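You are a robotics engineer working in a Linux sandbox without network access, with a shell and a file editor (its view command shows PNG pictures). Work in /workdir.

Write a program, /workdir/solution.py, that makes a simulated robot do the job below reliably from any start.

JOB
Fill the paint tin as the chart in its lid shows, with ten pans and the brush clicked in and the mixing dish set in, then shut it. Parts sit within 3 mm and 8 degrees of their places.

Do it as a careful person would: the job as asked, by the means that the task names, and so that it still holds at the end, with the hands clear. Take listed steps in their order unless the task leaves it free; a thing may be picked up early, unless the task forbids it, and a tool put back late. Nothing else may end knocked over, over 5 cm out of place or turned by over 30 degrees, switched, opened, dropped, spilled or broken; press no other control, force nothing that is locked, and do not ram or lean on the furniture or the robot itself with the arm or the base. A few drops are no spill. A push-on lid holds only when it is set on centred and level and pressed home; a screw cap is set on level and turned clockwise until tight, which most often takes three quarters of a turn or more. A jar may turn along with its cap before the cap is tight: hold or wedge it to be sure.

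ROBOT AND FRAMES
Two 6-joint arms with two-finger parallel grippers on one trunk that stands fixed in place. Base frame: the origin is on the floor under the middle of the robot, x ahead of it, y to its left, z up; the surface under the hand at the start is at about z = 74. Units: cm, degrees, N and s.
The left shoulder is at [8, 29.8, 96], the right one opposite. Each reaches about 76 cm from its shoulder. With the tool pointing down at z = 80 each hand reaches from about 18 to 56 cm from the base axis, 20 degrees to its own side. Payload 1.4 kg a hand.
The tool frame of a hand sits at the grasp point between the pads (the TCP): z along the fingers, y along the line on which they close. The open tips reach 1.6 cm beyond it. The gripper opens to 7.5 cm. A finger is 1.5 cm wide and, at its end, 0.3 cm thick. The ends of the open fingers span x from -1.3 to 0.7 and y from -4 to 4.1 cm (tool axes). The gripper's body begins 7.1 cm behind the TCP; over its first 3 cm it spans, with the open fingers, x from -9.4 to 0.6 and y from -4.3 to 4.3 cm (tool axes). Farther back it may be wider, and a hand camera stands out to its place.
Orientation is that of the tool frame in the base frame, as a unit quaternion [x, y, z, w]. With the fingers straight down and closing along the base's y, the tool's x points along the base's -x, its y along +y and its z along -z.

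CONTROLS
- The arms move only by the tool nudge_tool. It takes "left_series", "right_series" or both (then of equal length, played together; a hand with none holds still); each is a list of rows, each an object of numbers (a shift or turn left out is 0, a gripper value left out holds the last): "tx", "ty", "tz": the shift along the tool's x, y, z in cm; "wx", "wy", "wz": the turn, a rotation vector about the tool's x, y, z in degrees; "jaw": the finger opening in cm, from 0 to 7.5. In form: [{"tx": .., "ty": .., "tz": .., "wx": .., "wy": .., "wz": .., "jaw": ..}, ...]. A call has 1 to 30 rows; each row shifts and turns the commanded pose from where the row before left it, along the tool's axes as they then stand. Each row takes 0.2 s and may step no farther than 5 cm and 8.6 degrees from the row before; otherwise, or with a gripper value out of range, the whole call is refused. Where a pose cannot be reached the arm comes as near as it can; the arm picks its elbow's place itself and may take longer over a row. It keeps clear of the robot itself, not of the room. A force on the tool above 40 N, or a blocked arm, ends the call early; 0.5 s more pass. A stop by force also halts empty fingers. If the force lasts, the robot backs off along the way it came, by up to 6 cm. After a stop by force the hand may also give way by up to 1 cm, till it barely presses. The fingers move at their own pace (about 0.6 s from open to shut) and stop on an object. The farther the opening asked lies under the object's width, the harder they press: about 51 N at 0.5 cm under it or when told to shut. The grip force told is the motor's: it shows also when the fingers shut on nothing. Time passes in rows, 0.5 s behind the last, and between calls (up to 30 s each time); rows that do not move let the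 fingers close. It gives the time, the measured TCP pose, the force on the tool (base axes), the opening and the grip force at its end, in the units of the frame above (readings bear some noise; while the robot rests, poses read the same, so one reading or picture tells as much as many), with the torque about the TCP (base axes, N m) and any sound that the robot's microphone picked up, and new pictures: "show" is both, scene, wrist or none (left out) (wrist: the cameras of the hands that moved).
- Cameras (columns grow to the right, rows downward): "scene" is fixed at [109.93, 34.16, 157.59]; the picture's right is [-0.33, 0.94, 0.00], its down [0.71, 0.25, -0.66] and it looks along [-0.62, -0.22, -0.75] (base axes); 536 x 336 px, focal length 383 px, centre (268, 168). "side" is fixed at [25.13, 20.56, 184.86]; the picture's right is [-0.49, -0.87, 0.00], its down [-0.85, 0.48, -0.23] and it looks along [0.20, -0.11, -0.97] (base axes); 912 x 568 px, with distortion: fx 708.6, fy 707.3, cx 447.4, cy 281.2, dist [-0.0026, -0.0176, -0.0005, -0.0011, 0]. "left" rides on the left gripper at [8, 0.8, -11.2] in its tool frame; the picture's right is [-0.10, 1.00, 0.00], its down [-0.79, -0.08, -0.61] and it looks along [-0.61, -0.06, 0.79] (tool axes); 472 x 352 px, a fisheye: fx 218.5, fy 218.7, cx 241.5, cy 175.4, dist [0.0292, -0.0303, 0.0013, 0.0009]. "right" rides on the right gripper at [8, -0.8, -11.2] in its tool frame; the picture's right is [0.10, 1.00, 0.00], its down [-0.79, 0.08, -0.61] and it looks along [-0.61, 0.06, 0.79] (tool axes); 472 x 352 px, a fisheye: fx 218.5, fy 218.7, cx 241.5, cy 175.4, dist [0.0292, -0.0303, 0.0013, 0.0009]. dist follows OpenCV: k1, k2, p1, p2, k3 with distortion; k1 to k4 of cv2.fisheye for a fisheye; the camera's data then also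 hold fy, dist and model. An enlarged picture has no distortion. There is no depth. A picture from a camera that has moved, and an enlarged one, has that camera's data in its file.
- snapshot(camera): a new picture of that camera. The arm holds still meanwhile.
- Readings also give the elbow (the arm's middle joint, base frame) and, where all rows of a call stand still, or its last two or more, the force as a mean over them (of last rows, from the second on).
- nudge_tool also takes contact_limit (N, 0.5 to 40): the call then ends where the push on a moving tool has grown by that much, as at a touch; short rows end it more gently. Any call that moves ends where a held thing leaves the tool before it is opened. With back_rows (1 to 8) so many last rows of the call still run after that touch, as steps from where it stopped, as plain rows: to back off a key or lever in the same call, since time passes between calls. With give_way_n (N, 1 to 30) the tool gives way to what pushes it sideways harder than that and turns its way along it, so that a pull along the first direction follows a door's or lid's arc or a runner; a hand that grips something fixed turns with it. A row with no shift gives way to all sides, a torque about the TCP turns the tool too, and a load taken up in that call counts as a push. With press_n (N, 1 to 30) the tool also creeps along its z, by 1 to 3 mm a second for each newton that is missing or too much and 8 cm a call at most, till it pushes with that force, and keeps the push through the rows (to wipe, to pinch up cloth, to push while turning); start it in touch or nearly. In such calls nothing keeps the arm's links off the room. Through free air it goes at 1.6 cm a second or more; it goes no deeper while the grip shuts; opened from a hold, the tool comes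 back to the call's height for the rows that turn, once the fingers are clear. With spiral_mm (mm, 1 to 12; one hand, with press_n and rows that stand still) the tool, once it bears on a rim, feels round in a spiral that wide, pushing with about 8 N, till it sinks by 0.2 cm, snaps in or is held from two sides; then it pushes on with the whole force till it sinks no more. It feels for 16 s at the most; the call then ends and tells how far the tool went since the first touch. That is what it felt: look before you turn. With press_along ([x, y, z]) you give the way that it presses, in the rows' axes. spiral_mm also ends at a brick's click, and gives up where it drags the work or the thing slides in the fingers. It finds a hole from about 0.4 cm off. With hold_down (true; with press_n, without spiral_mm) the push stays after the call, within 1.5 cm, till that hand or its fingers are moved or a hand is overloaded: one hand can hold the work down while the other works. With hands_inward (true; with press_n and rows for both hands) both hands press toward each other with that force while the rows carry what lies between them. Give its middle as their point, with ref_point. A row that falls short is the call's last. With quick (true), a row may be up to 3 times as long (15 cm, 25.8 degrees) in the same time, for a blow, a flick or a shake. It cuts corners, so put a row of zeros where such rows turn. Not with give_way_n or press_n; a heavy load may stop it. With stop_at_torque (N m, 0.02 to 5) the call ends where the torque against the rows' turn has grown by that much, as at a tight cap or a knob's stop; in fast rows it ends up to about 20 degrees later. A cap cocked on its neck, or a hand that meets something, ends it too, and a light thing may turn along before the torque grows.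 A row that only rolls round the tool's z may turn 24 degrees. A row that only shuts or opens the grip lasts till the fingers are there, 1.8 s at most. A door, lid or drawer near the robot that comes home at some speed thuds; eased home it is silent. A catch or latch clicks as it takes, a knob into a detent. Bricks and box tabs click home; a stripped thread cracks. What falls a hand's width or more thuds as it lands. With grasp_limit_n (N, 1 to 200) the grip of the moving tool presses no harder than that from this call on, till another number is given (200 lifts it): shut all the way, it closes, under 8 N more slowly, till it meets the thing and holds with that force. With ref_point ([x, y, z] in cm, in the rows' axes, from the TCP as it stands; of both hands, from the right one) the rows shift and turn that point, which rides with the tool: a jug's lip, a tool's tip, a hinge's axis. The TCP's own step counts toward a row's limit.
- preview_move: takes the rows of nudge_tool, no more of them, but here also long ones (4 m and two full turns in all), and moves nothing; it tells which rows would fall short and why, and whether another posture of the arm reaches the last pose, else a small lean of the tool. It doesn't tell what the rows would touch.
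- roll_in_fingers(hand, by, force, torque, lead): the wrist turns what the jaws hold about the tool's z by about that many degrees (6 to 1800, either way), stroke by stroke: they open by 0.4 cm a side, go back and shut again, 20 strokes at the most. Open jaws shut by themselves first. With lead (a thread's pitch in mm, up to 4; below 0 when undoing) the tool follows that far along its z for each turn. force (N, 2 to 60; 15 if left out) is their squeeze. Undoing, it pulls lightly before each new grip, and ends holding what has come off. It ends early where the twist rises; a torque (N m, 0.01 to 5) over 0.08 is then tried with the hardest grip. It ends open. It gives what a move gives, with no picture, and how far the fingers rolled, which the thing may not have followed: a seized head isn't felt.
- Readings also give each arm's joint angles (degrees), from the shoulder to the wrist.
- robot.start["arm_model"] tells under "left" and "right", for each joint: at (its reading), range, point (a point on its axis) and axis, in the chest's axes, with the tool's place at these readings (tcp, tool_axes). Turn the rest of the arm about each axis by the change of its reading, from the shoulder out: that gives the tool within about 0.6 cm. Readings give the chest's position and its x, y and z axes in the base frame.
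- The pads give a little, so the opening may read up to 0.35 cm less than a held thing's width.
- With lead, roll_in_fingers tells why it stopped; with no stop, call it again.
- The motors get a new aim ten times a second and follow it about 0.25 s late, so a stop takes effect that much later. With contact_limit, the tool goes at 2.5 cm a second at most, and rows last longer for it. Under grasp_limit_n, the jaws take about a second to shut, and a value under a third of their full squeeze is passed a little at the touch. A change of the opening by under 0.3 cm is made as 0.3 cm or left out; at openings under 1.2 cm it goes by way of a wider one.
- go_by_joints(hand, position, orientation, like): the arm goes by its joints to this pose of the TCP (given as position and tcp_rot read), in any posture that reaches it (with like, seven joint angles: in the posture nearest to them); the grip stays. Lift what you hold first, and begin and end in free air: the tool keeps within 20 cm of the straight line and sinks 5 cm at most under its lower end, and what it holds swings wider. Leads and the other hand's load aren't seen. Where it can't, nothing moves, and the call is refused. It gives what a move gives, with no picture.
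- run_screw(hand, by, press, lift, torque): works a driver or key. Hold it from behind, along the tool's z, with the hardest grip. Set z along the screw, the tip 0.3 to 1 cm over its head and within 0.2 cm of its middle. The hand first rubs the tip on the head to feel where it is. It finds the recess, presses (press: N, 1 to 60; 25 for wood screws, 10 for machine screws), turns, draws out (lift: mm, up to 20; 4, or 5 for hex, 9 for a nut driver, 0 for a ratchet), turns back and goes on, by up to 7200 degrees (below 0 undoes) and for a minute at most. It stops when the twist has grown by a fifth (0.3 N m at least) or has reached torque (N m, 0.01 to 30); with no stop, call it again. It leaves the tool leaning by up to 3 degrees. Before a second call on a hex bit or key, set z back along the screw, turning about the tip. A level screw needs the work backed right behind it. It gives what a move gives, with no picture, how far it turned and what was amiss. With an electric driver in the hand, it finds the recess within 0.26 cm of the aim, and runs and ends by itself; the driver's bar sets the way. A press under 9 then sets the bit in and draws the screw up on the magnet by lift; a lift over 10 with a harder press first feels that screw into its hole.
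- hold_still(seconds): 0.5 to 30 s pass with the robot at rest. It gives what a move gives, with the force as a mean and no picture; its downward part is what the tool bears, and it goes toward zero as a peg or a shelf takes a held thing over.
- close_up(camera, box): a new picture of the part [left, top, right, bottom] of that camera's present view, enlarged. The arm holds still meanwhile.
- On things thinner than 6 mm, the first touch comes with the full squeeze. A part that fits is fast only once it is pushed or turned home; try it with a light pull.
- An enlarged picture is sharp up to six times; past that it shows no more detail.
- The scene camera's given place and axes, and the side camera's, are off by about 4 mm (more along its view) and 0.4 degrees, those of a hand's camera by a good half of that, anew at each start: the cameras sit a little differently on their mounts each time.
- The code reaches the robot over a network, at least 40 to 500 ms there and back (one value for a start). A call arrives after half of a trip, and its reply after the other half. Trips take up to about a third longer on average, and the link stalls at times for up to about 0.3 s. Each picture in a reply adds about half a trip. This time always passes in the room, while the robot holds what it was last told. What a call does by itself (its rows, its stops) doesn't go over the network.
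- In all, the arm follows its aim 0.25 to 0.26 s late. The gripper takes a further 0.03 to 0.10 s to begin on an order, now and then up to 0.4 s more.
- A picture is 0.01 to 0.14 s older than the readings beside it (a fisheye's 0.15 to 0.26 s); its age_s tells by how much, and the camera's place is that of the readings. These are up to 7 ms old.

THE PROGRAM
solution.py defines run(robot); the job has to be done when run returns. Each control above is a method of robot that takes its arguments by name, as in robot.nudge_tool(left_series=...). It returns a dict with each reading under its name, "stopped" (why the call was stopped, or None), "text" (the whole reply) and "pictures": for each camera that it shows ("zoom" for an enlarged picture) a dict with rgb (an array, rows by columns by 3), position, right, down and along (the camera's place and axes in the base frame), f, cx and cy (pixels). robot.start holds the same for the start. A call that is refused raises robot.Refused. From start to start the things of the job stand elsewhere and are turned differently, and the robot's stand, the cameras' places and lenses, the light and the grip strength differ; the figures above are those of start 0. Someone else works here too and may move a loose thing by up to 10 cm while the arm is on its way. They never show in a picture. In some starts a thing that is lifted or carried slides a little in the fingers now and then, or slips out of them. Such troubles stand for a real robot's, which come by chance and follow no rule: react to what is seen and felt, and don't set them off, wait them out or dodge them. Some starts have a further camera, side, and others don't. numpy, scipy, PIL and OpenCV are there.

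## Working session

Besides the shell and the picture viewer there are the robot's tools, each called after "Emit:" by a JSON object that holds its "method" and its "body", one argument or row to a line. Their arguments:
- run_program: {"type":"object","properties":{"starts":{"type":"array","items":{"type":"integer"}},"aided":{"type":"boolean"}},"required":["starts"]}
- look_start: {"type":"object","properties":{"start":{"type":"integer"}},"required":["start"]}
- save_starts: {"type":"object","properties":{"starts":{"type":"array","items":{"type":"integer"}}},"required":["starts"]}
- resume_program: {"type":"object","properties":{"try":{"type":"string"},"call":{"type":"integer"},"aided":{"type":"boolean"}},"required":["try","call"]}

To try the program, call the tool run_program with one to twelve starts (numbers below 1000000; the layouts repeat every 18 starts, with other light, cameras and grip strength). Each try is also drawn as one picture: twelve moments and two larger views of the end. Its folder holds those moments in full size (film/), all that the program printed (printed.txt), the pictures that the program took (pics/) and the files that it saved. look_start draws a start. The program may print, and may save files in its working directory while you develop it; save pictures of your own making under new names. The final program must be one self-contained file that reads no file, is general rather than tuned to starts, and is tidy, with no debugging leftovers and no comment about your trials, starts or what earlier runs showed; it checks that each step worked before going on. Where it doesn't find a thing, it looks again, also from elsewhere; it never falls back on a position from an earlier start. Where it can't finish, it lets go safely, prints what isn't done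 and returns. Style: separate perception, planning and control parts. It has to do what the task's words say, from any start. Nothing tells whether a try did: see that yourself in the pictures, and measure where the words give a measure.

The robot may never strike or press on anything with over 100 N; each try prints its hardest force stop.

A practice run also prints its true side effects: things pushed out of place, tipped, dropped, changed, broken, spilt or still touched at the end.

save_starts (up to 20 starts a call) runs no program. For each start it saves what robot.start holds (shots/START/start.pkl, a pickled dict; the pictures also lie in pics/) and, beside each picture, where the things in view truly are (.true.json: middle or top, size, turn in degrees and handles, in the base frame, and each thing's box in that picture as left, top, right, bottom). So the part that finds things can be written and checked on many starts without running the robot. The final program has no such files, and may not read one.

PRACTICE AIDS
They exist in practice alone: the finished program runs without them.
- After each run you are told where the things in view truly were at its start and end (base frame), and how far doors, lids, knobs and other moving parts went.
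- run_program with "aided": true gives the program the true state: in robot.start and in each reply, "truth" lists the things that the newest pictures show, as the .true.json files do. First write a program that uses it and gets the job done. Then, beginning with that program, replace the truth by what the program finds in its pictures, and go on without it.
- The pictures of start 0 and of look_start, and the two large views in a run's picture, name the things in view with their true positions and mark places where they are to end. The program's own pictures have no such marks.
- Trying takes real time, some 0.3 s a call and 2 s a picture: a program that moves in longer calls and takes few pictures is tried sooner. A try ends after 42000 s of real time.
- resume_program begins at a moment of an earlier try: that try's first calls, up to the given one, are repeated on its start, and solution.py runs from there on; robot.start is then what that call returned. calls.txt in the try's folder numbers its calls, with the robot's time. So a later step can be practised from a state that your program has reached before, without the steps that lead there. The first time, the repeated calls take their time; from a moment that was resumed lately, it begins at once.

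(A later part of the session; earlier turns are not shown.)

View /workdir/v/m.png

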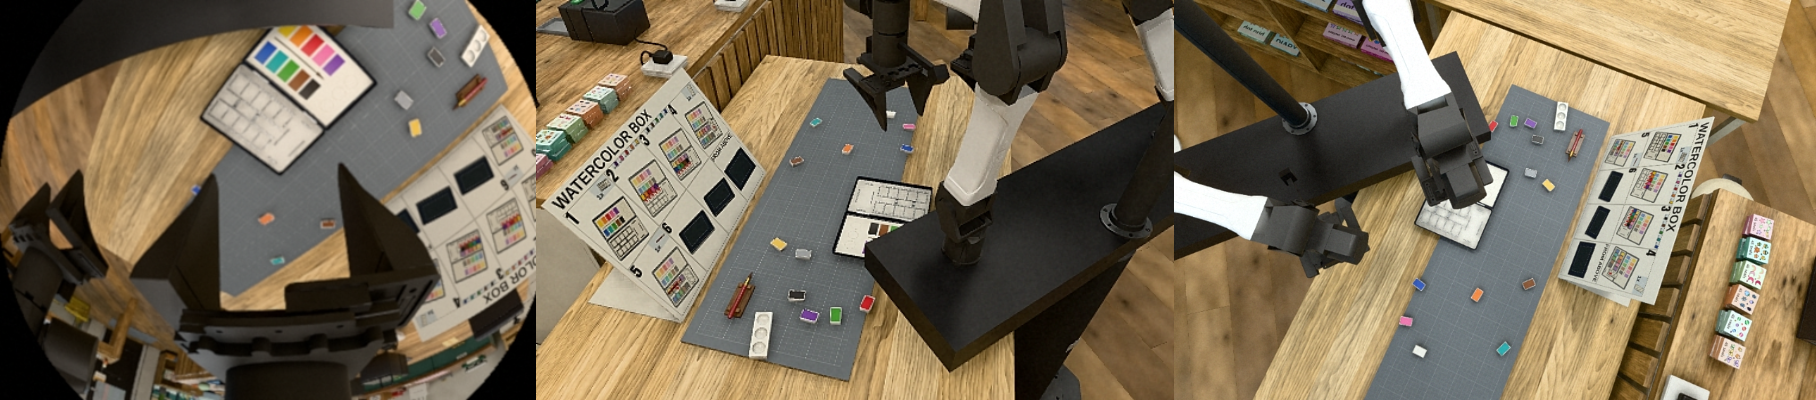

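```bash
cd /workdir && wc -l src/*.py && ls runs | tail -8
```

```text
   205 src/a_geom.py
   142 src/b_edges.py
   244 src/c_shapes.py
   104 src/d_find.py
   314 src/e_parts.py
    80 src/f_refit.py
    94 src/g_scene.py
    96 src/h_kin.py
   222 src/i_grasp.py
   107 src/j_lid.py
   190 src/m_arm.py
    95 src/n_hand.py
   125 src/p_survey.py
   327 src/q_parts.py
   135 src/r_lid.py
    98 src/w_run.py
    41 src/x0.py
     8 src/x1.py
    36 src/x2.py
  2663 total
031_start15
031_start2
032_start1
032_start3
032_start4
032_start5
033_start1
033_start100
```

```bash
cd /workdir && cat src/a_geom.py src/h_kin.py src/i_grasp.py
```

```text
import copy
import functools
import itertools

import cv2
import numpy as np
from scipy import ndimage
from scipy.optimize import linear_sum_assignment
from scipy.spatial.transform import Rotation

# =============================================================================
# Geometry: poses are 4x4 matrices in cm, angles are in degrees
# =============================================================================

UP = np.array([0.0, 0.0, 1.0])
GAMMA = 1.6


def pose(rotation=None, position=None):
    m = np.eye(4)
    if rotation is not None:
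        m[:3, :3] = rotation
    if position is not None:
        m[:3, 3] = position
    return m


def shift(x=0.0, y=0.0, z=0.0):
    return pose(position=[x, y, z])


def turn(vector):
    """Rotation matrix of a rotation vector."""
    return cv2.Rodrigues(np.radians(np.asarray(vector, float)))[0]


def spin(x=0.0, y=0.0, z=0.0):
    return pose(turn([x, y, z]))


def turn_vector(rotation):
    return Rotation.from_matrix(rotation[:3, :3]).as_rotvec(degrees=True)


def inverse(m):
    return pose(m[:3, :3].T, -m[:3, :3].T @ m[:3, 3])


def apply(m, points):
    return np.asarray(points, float) @ m[:3, :3].T + m[:3, 3]


def moved(m, step):
    """The pose after a small step (shift, turn) along its own axes."""
    return m @ pose(turn(step[3:6]), step[:3])


def step_between(a, b):
    """The step (shift, turn) along the axes of a that leads to b."""
    d = inverse(a) @ b
    return np.r_[d[:3, 3], turn_vector(d)]


def unit(v):
    v = np.asarray(v, float)
    return v / np.maximum(np.linalg.norm(v, axis=-1, keepdims=True), 1e-12)


def length(v):
    return float(np.linalg.norm(v))


def wrap(angle, period=360.0):
    return (angle + period / 2) % period - period / 2


def heading(v):
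    return float(np.degrees(np.arctan2(v[1], v[0])))


def levelled(m):
    """The pose with its z turned upright."""
    return pose(turn([0, 0, heading(m[:3, 0])]), m[:3, 3])


def angle_between(a, b):
    return float(np.degrees(np.arccos(np.clip(unit(a) @ unit(b), -1, 1))))


class View:
    """A picture together with its camera's place and lens."""

    def __init__(self, picture):
        self.rgb = np.asarray(picture["rgb"])
        axes = np.column_stack([picture["right"], picture["down"], picture["along"]])
        u, _, vt = np.linalg.svd(axes)
        self.pose = pose(u @ vt, picture["position"])
        self.focal = np.array([picture["f"], picture.get("fy", picture["f"])], float)
        self.centre = np.array([picture["cx"], picture["cy"]], float) - 0.5
        self.fisheye = picture.get("model") == "fisheye"
        self.dist = np.asarray(picture["dist"], float) if "dist" in picture else None
        self.size = np.array(self.rgb.shape[1::-1])
        self.whiteness = (self.rgb.min(axis=2).astype(np.float32) / 255) ** GAMMA
        self.cover = np.zeros(self.rgb.shape[:2], np.uint8)

    @property
    def position(self):
        return self.pose[:3, 3]

    def project(self, points):
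        """Pixels of points given in the base frame."""
        p = (np.asarray(points, float) - self.pose[:3, 3]) @ self.pose[:3, :3]
        if self.fisheye:
            r = np.maximum(np.hypot(p[..., 0], p[..., 1]), 1e-9)
            theta = np.arctan2(r, p[..., 2])
            t2, k = np.minimum(theta, 1.35) ** 2, self.dist
            bent = theta * (1 + t2 * (k[0] + t2 * (k[1] + t2 * (k[2] + t2 * k[3]))))
            flat = p[..., :2] * (bent / r)[..., None]
        else:
            flat = p[..., :2] / np.maximum(p[..., 2:], 1e-3)
            if self.dist is not None:
                k1, k2, p1, p2, k3 = self.dist
                x, y = flat[..., 0], flat[..., 1]
                r2 = np.minimum(x * x + y * y, 1.5)
                gain = 1 + r2 * (k1 + r2 * (k2 + r2 * k3))
                flat = np.stack([x * gain + 2 * p1 * x * y + p2 * (r2 + 2 * x * x),
                                 y * gain + p1 * (r2 + 2 * y * y) + 2 * p2 * x * y], -1)
        return flat * self.focal + self.centre

    def rays(self, pixels):
        """Unit directions in the base frame through the given pixels."""
        pixels = np.asarray(pixels, float)
        flat = ((pixels - self.centre) / self.focal).reshape(-1, 2)
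        if self.fisheye:
            bent = np.maximum(np.linalg.norm(flat, axis=1), 1e-9)
            theta, k = bent.copy(), self.dist
            for _ in range(8):
                t2 = np.minimum(theta, 1.35) ** 2
                theta = bent / (1 + t2 * (k[0] + t2 * (k[1] + t2 * (k[2] + t2 * k[3]))))
            local = np.column_stack([flat * (np.sin(theta) / bent)[:, None], np.cos(theta)])
        else:
            if self.dist is not None:
                flat = cv2.undistortPoints(flat[:, None], np.eye(3), self.dist)[:, 0]
            local = unit(np.column_stack([flat, np.ones(len(flat))]))
        return (local @ self.pose[:3, :3].T).reshape(pixels.shape[:-1] + (3,))

    def scale_at(self, point):
        """Pixels per cm round a point."""
        ray = unit(point - self.position)
        across = unit(np.cross(ray, self.pose[:3, 1]))
        pixels = self.project(point + 0.01 * np.array([0 * ray, across, np.cross(ray, across)]))
        return float(np.sqrt(abs(np.linalg.det(pixels[1:] - pixels[0]))) / 0.01)

    def in_channel(self, image):
        """The same view, with another measure (0 to 1) in place of whiteness."""
        other = copy.copy(self)
        other.whiteness = np.clip(image, 0, 1).astype(np.float32)
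        return other

    def uncovered(self):
        """The same view, with nothing marked as hidden."""
        other = copy.copy(self)
        other.cover = np.zeros_like(self.cover)
        return other

    def onto_plane(self, pixels, plane):
        """Where the rays through the pixels meet the xy plane of a pose."""
        rays = self.rays(pixels)
        normal = plane[:3, 2]
        reach = (plane[:3, 3] - self.position) @ normal / (rays @ normal)
        return self.position + rays * reach[..., None]

    def shows(self, pixels, margin=2.0):
        inside = np.all((pixels >= margin) & (pixels <= self.size - 1 - margin), axis=-1)
        if self.fisheye:
            inside &= np.linalg.norm(pixels - self.centre, axis=-1) < 1.0 * self.focal[0]
        return inside

    @staticmethod
    def sample(image, pixels):
        """Interpolated values of a one-channel image at the given pixels."""
        at = np.moveaxis(np.asarray(pixels, float), -1, 0)[::-1]
        return ndimage.map_coordinates(image, at, np.float32, 1, "nearest")

    def colours(self, pixels):
        return np.stack([self.sample(self.rgb[..., c], pixels) for c in range(3)], -1)

    def covered(self, pixels):
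        """Which pixels are marked as hidden by the hand or by what it holds."""
        return self.sample(self.cover, pixels) > 0

    def in_sight(self, points):
        pixels = self.project(points)
        ahead = (np.asarray(points) - self.position) @ self.pose[:3, 2] > 0
        return ahead & self.shows(pixels) & ~self.covered(pixels)

    def plan_view(self, plane, x_range, y_range, cell):
        """The xy plane of a pose redrawn to scale (columns: x, rows: y), and where it is seen."""
        xs = np.arange(x_range[0], x_range[1], cell)
        ys = np.arange(y_range[0], y_range[1], cell)
        grid = np.stack([*np.meshgrid(xs, ys), np.zeros((len(ys), len(xs)))], -1)
        pixels = self.project(apply(plane, grid)).astype(np.float32)
        image = cv2.remap(self.rgb, pixels[..., 0], pixels[..., 1], cv2.INTER_LINEAR)
        return image, self.shows(pixels) & ~self.covered(pixels)

# =============================================================================
# Planning: the arm's kinematics
# =============================================================================

MOVING_JOINTS = [0, 1, 3, 4, 5, 6]
SQUARE_POSTURE = np.array([0.0, 0.0, 90.0, 90.0, 90.0, 0.0])
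DOWN = np.diag([-1.0, 1.0, -1.0])
LEAST_BEND = 19.0


def hand_turn(yaw, tilt=0.0):
    """The tool pointing down, turned about the vertical, its tips swung away from its camera."""
    return turn([0, 0, yaw]) @ turn([0, -tilt, 0]) @ DOWN


class Kinematics:
    """One arm's forward and inverse kinematics, from the model that the robot gives.

    The joints are: swivel, shoulder, elbow, wrist pitch, wrist yaw and roll.
    """

    def __init__(self, start, hand):
        model = start["arm_model"][hand]
        chest = pose(np.array(start["chest axes"]).T, start["chest position"])
        self.home = np.array(model["at"])[MOVING_JOINTS]
        self.low, self.high = np.array(model["range"])[MOVING_JOINTS].T
        self.points = apply(chest, np.array(model["point"])[MOVING_JOINTS])
        self.axes = unit(np.array(model["axis"])[MOVING_JOINTS] @ chest[:3, :3].T)
        u, _, vt = np.linalg.svd(np.array(model["tool_axes"]).T)
        self.tool = chest @ pose(u @ vt, model["tcp"])

        tool, points, axes = self.chain(SQUARE_POSTURE)
        self.shoulder = np.r_[points[0, :2], points[1, 2]]
        self.facing = heading(points[3] - points[0])
        ahead = turn([0, 0, self.facing])[:, 0]
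        wrist = np.r_[points[5, :2], points[4, 2]]
        self.wrist = apply(inverse(tool), wrist)
        self.offset = (points[1] - points[0]) @ ahead
        self.links = [length(b - a) for a, b in zip(points[1:4], [*points[2:4], wrist])]
        self.straight = 90.0 - angle_between(points[3] - points[2], UP)
        self.signs = np.sign([axes[0, 2], axes[4] @ ahead, axes[5] @ tool[:3, 2]])

    def chain(self, joints):
        """The tool's pose, and a point on and the direction of each joint's axis."""
        rotation, offset = np.eye(3), np.zeros(3)
        points, axes = np.empty((6, 3)), np.empty((6, 3))
        for i in range(6):
            points[i], axes[i] = rotation @ self.points[i] + offset, rotation @ self.axes[i]
            rotation = rotation @ turn(self.axes[i] * (joints[i] - self.home[i]))
            offset = points[i] - rotation @ self.points[i]
        return pose(rotation, offset) @ self.tool, points, axes

    def forward(self, joints):
        return self.chain(joints)[0]

    def jacobian(self, joints, point=None):
        """The shift of the TCP, or of a given point, per degree of each joint."""
        tool, points, axes = self.chain(joints)
        return np.radians(np.cross(axes, (tool[:3, 3] if point is None else point) - points)).T

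    def solve(self, tools):
        """The joints, elbow up, for one pose or many; too far a pose gives a straight arm."""
        tools = np.asarray(tools)
        wrist = tools[..., :3, :3] @ self.wrist + tools[..., :3, 3] - self.shoulder
        swivel = np.arctan2(wrist[..., 1], wrist[..., 0])

        def in_plane(v):
            c, s = np.cos(swivel), np.sin(swivel)
            return v[..., 0] * c + v[..., 1] * s, v[..., 1] * c - v[..., 0] * s, v[..., 2]

        out, side, up = in_plane(tools[..., :3, 2])
        pitch, yaw = np.arctan2(out, up) % (2 * np.pi), np.arcsin(np.clip(side, -1, 1))
        out, side, up = in_plane(tools[..., :3, 1])
        roll = np.arctan2(up * np.sin(pitch) - out * np.cos(pitch),
                          side * np.cos(yaw) - (out * np.sin(pitch) + up * np.cos(pitch)) * np.sin(yaw))
        upper, fore, hand = self.links
        out = np.hypot(wrist[..., 0], wrist[..., 1]) - self.offset - hand * np.sin(pitch)
        up = wrist[..., 2] - hand * np.cos(pitch)
        bend = np.arccos(np.clip((out ** 2 + up ** 2 - upper ** 2 - fore ** 2) / (2 * upper * fore), -1, 1))
        lift = np.arctan2(out, up) - np.arctan2(fore * np.sin(bend), upper + fore * np.cos(bend))
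        swivel, lift, bend, pitch, yaw, roll = np.degrees([swivel, lift, bend, pitch, yaw, roll])
        elbow = bend + self.straight
        return np.stack([self.signs[0] * (swivel - self.facing), lift, elbow, pitch - lift - elbow,
                         90.0 + self.signs[1] * yaw, self.signs[2] * roll], -1)

    def reaches(self, tool):
        joints = self.solve(tool)
        return bool(np.all(joints > self.low + 1.0) and np.all(joints < self.high - 1.0) and joints[2] > LEAST_BEND - 3.0)

    def strain(self, tools):
        """A cost for poses near the arm's limits; infinite for those beyond them."""
        joints = self.solve(tools)
        margin = np.minimum(joints - self.low, self.high - joints).min(-1)
        elbow = joints[..., 2]
        cost = np.maximum(10.0 - margin, 0.0) / 4 + (np.maximum(42.0 - elbow, 0.0) / 12) ** 2
        return np.where((margin > 3.0) & (elbow > LEAST_BEND), cost, np.inf)
# =============================================================================
# Planning: how to take a part, and where to put it down on the way
# =============================================================================

HOVER = 5.0
TILTS = (-26, -18, -10, -3, 4, 11, 18, 25, 32, 38)
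FAR_TILTS = (43, 48, 52)
DETOUR_COST = 7.0
LEAFLET_SLOPE = 0.27

# Outer points of the gripper's body, its camera and the wrist, in the tool's frame.
HAND_POINTS = np.array([[x, y, -7.1] for x in (-9.4, 0.6) for y in (-4.3, 4.3)]
                       + [[10.4, y, -12.0] for y in (-2.5, 2.5)]
                       + [[12.5, 0.0, -16.6], [-9.0, -4.0, -17.0], [-9.0, 4.0, -17.0]])


def carried(poses, points):
    """Points as each of many poses carries them."""
    return points @ np.swapaxes(poses[..., :3, :3], -1, -2) + poses[..., None, :3, 3]


def unlikeness(tool, tools):
    """About the angle, in radians, by which each of many poses is turned from a given one."""
    return np.sqrt(np.maximum(3.0 - np.sum(tool[:3, :3] * tools[..., :3, :3], axis=(-1, -2)), 0.0))


def beyond_fence(fence, tools):
    """How far the hand reaches into the space where the leaflet may stand."""
    if fence is None:
        return np.zeros(np.shape(tools)[:-2])
    points = carried(tools, HAND_POINTS)
    return np.maximum((points @ fence[0] - fence[1] - LEAFLET_SLOPE * (points[..., 2] - TABLE_Z)).max(-1), 0.0)


def finger_points(opening, ups=(0.0, 0.5, 1.0, 1.6)):
    return np.array([[x, side * (opening / 2 + y), TIP_Z - up] for up in ups for side in (-1, 1)
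                     for x in (-0.6 - 0.75 * up, 0.6) for y in (0.0, 0.28 + 0.18 * up)])


def grasp_tool(tilt, lean, opening, depth):
    """The tool round the origin, closing along y, with its lowest corner a depth below."""
    level = pose(hand_turn(0, tilt)) @ shift(0.1 - np.clip(tilt / 70, -0.5, 0.55), 0, -TIP_Z)
    lowest = apply(spin(x=lean) @ level, finger_points(opening, (0.0,)))[:, 2].min()
    return spin(x=lean) @ shift(z=-(depth + lowest) / np.cos(np.radians(lean))) @ level


class Grasp:
    """A way to take a part. tool is in the part's frame; lying has z up and y across the fingers."""

    def __init__(self, lying, width, depth, tilt, lean=0.0, twist=0.0, fits_seat=False):
        self.lying, self.width, self.tilt, self.lean, self.fits_seat = lying, width, tilt, lean, fits_seat
        twisted = np.radians(abs(twist))
        self.opening = width / np.cos(twisted) + 1.3 * np.tan(twisted) + (1.7 if width > 1.5 else 0.9)
        self.tool = lying @ spin(z=twist) @ grasp_tool(tilt, lean, self.opening, depth)
        self.cost = ((tilt - 6) / 24) ** 2 + (lean / 9) ** 2 + (twist / 20) ** 2

    def miss(self, part, tool):
        """How far a tool is from this grasp, as a share of what may be allowed."""
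        error = (tool[:3, 3] - (part.pose @ self.tool)[:3, 3]) @ (part.pose @ self.lying)[:3, :3]
        return float(np.max(np.abs(error) / [0.25, 0.45 if self.width > 1.5 else 0.2, 0.12]))


def grasps_of(part):
    """All the ways to take a part as it lies."""
    if part.name == "brush":
        return [Grasp(shift(y=-0.9) @ spin(z=yaw), 0.9, 0.36, tilt, lean, fits_seat=True)
                for yaw in (-90, 90) for tilt in TILTS[1:-2] for lean in range(-32, 33, 4)]
    axis = int(np.argmax(np.abs(part.pose[2, :3])))
    up = np.eye(3)[axis] * np.sign(part.pose[2, axis])
    grasps = []
    for across, sign in itertools.product({0, 1, 2} - {axis}, (-1, 1)):
        closing, width = np.eye(3)[across] * sign, 2 * part.half[across]
        if width > 6.0:
            continue
        lying = pose(np.column_stack([np.cross(closing, up), closing, up]))
        if up[2] > 0 and across == (part.name != "dish"):
            grasps += [Grasp(lying, width, part.half[2] - 0.46, tilt, fits_seat=True) for tilt in TILTS]
        grasps += [Grasp(lying, width, 0.25 if axis == 2 else 0.0, tilt, lean, twist) for tilt in TILTS + FAR_TILTS
                   for lean in (-8, 0, 8) for twist in ((-40, -20, 0, 20, 40) if tilt > 35 else (0,))]
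    return grasps


def pose_cost(kin, tools, fence=None):
    """The cost of bringing the tool down to each of these poses."""
    return ((kin.strain(tools) + kin.strain(shift(z=HOVER) @ tools)) / 2
            + (beyond_fence(fence, tools) / 2.0) ** 2)


def take_costs(kin, scene, part, grasps):
    tools = part.pose @ np.array([grasp.tool for grasp in grasps])
    fingers = carried(tools, np.array([finger_points(grasp.opening) for grasp in grasps]))
    ground = part.corners[:, 2].min()
    costs = pose_cost(kin, tools, scene.fence) + [grasp.cost for grasp in grasps]
    costs += (np.maximum(ground + 0.05 - fingers[..., 2].min(-1), 0.0) / 0.07) ** 2
    costs += (np.maximum(ground + 2.5 - carried(tools, HAND_POINTS)[..., 2].min(-1), 0.0) / 0.5) ** 2
    for box in scene.obstacles(part):
        costs += (np.maximum(0.5 - box.distance(fingers).min(-1), 0.0) / 0.13) ** 2
    for failed in scene.failures:
        if part.apart(failed[:3, 3]) < 3.5:
            costs += np.maximum(2.5 - 4.0 * unlikeness(failed, tools), 0.0)
    return costs


def roll_of(tool):
    """How far a tool, given in the brush's frame, leans round the brush."""
    return np.degrees(np.arctan2(-tool[0, 2], -tool[2, 2]))


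def in_fingers(part, tool):
    """The part in the tool's frame, once the fingers have closed on it."""
    held = inverse(tool) @ part.pose
    held[1, 3] = 0.0
    return part.at(held @ spin(y=roll_of(inverse(held))) if part.name == "brush" else held)


def seat_choices(name, seat, tool):
    """The poses in the tin that count as seated for a part held by this tool (in its frame)."""
    if name == "brush":
        return [(seat @ spin(y=lean - roll_of(tool)), (lean / 7) ** 2) for lean in (0, -7, 7, -14, 14)]
    return [(seat, 0.0), (seat @ spin(z=180), 0.0)]


def plan_seat(kin, scene, name, tool):
    """The cost and the pose in the tin of the best way to seat a part held by this tool."""
    seats, costs = zip(*seat_choices(name, scene.seats[name], tool))
    costs = pose_cost(kin, scene.tin @ np.array(seats) @ tool) + costs
    return costs.min(), seats[int(costs.argmin())]


def seat_costs(kin, scene, name, grasps):
    return np.array([plan_seat(kin, scene, name, grasp.tool)[0] + ((grasp.tilt - 5) / 24) ** 2
                     if grasp.fits_seat and name in scene.seats else np.inf for grasp in grasps])


def seating_grasps(name):
    return [grasp for grasp in grasps_of(Part(name, shift())) if grasp.fits_seat and not grasp.lean]


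def seating_cost(kins, scene, name):
    """How hard a part's seat is to reach for the arm that reaches it best."""
    return min(seat_costs(kin, scene, name, seating_grasps(name)).min() for kin in kins)


def filling_cost(kins, scene):
    """How hard the empty seats are to reach, where the tin stands."""
    return 4.0 * max(seating_cost(kins, scene, name) for name in scene.seats if name not in scene.seated)


def righting_tilts(grasp):
    """The tilts at which a toppled pan, taken by this grasp, falls toward upright when set down."""
    paint = grasp.lying[2, :3]
    if paint[2] < -0.5:
        return [tilt for tilt in TILTS + FAR_TILTS[:2] if abs(tilt - grasp.tilt) >= 70]
    return [tilt for tilt in TILTS if (tilt - grasp.tilt) * paint[0] >= 44]


def plan_grasp(kin, scene, part, direct=True, near=None):
    """The cost of the best grasp of a part, the grasp, and whether it leads straight to the seat.

    Of grasps that are about as good, one turned like the tool pose near is chosen.
    """
    grasps = grasps_of(part)
    if not part.upright:
        grasps = [grasp for grasp in grasps if righting_tilts(grasp)] or grasps
    onward = seat_costs(kin, scene, part.name, grasps) if direct else np.full(len(grasps), np.inf)
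    costs = take_costs(kin, scene, part, grasps) + np.minimum(onward, DETOUR_COST)
    if near is not None:
        costs += unlikeness(near, part.pose @ np.array([grasp.tool for grasp in grasps]))
    best = int(np.argmin(costs))
    return costs[best], grasps[best], bool(onward[best] < DETOUR_COST)


def righting_holds(grasp):
    """The tool's possible poses, in the frame of a pan lying flat, when it puts a toppled pan down."""
    if not righting_tilts(grasp):
        return [inverse(grasp.lying) @ grasp.tool]
    across = spin(z=90 * (grasp.width < 2.5))
    return [across @ grasp_tool(tilt, 0, grasp.width, -0.3) for tilt in righting_tilts(grasp)]


def free_places(scene):
    """Places among the parts that nothing known is near."""
    normal, far = scene.fence
    along = np.cross(UP, normal)
    middle = scene.tin[:3, 3] @ along
    places = np.array([normal * (far - back) + along * (middle + side) + LYING_Z * UP
                       for back in np.arange(6.0, 36.0, 2.5) for side in np.arange(-30.0, 30.1, 2.5)])
    clear = np.array([not scene.on_tin(place, 5.5) for place in places])
    for part in scene.loose:
        clear &= part.distance(places) > (4.0 if part.name == "blank" else 5.0)
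    return places[clear]


def plan_set_downs(kin, kins, scene, name, holds):
    """Tool poses, best first, that put a part down where one of the arms can take it to its seat.

    holds lists the tool's possible poses in the frame of the part lying upright.
    """
    places = free_places(scene)
    lies = np.array([pose(turn([0, 0, yaw]), place) for place in places for yaw in range(0, 360, 15)])
    grasps = seating_grasps(name)
    onward = np.full(len(lies), 30.0)
    for other in kins:
        for grasp, cost in zip(grasps, seat_costs(other, scene, name, grasps)):
            if cost < DETOUR_COST:
                onward = np.minimum(onward, cost + grasp.cost + pose_cost(other, lies @ grasp.tool, scene.fence))
    back = scene.fence[1] - lies[:, :3, 3] @ scene.fence[0]
    onward += ((back - 16.0) / 10.0) ** 2 + np.linalg.norm((lies - scene.tin)[:, :2, 3], axis=1) / 40.0
    costs = np.array([onward + pose_cost(kin, lies @ hold, scene.fence) for hold in holds])
    plans = []
    while len(plans) < 8 and np.isfinite(costs).any():
        hold, lie = np.unravel_index(np.argmin(costs), costs.shape)
        plans.append((lies[lie], holds[hold]))
        costs[:, np.linalg.norm((lies - lies[lie])[:, :2, 3], axis=1) < 3.0] = np.inf
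    return plans


def within_reach(kin, scene, part):
    """The part; or, if it seems to lie just beyond reach, the part drawn a little nearer."""
    if part.apart(kin.shoulder) < 60.0 or np.isfinite(plan_grasp(kin, scene, part, False)[0]):
        return part
    return part.at(pose(position=3.0 * unit((kin.shoulder - part.position) * [1, 1, 0])) @ part.pose)
```

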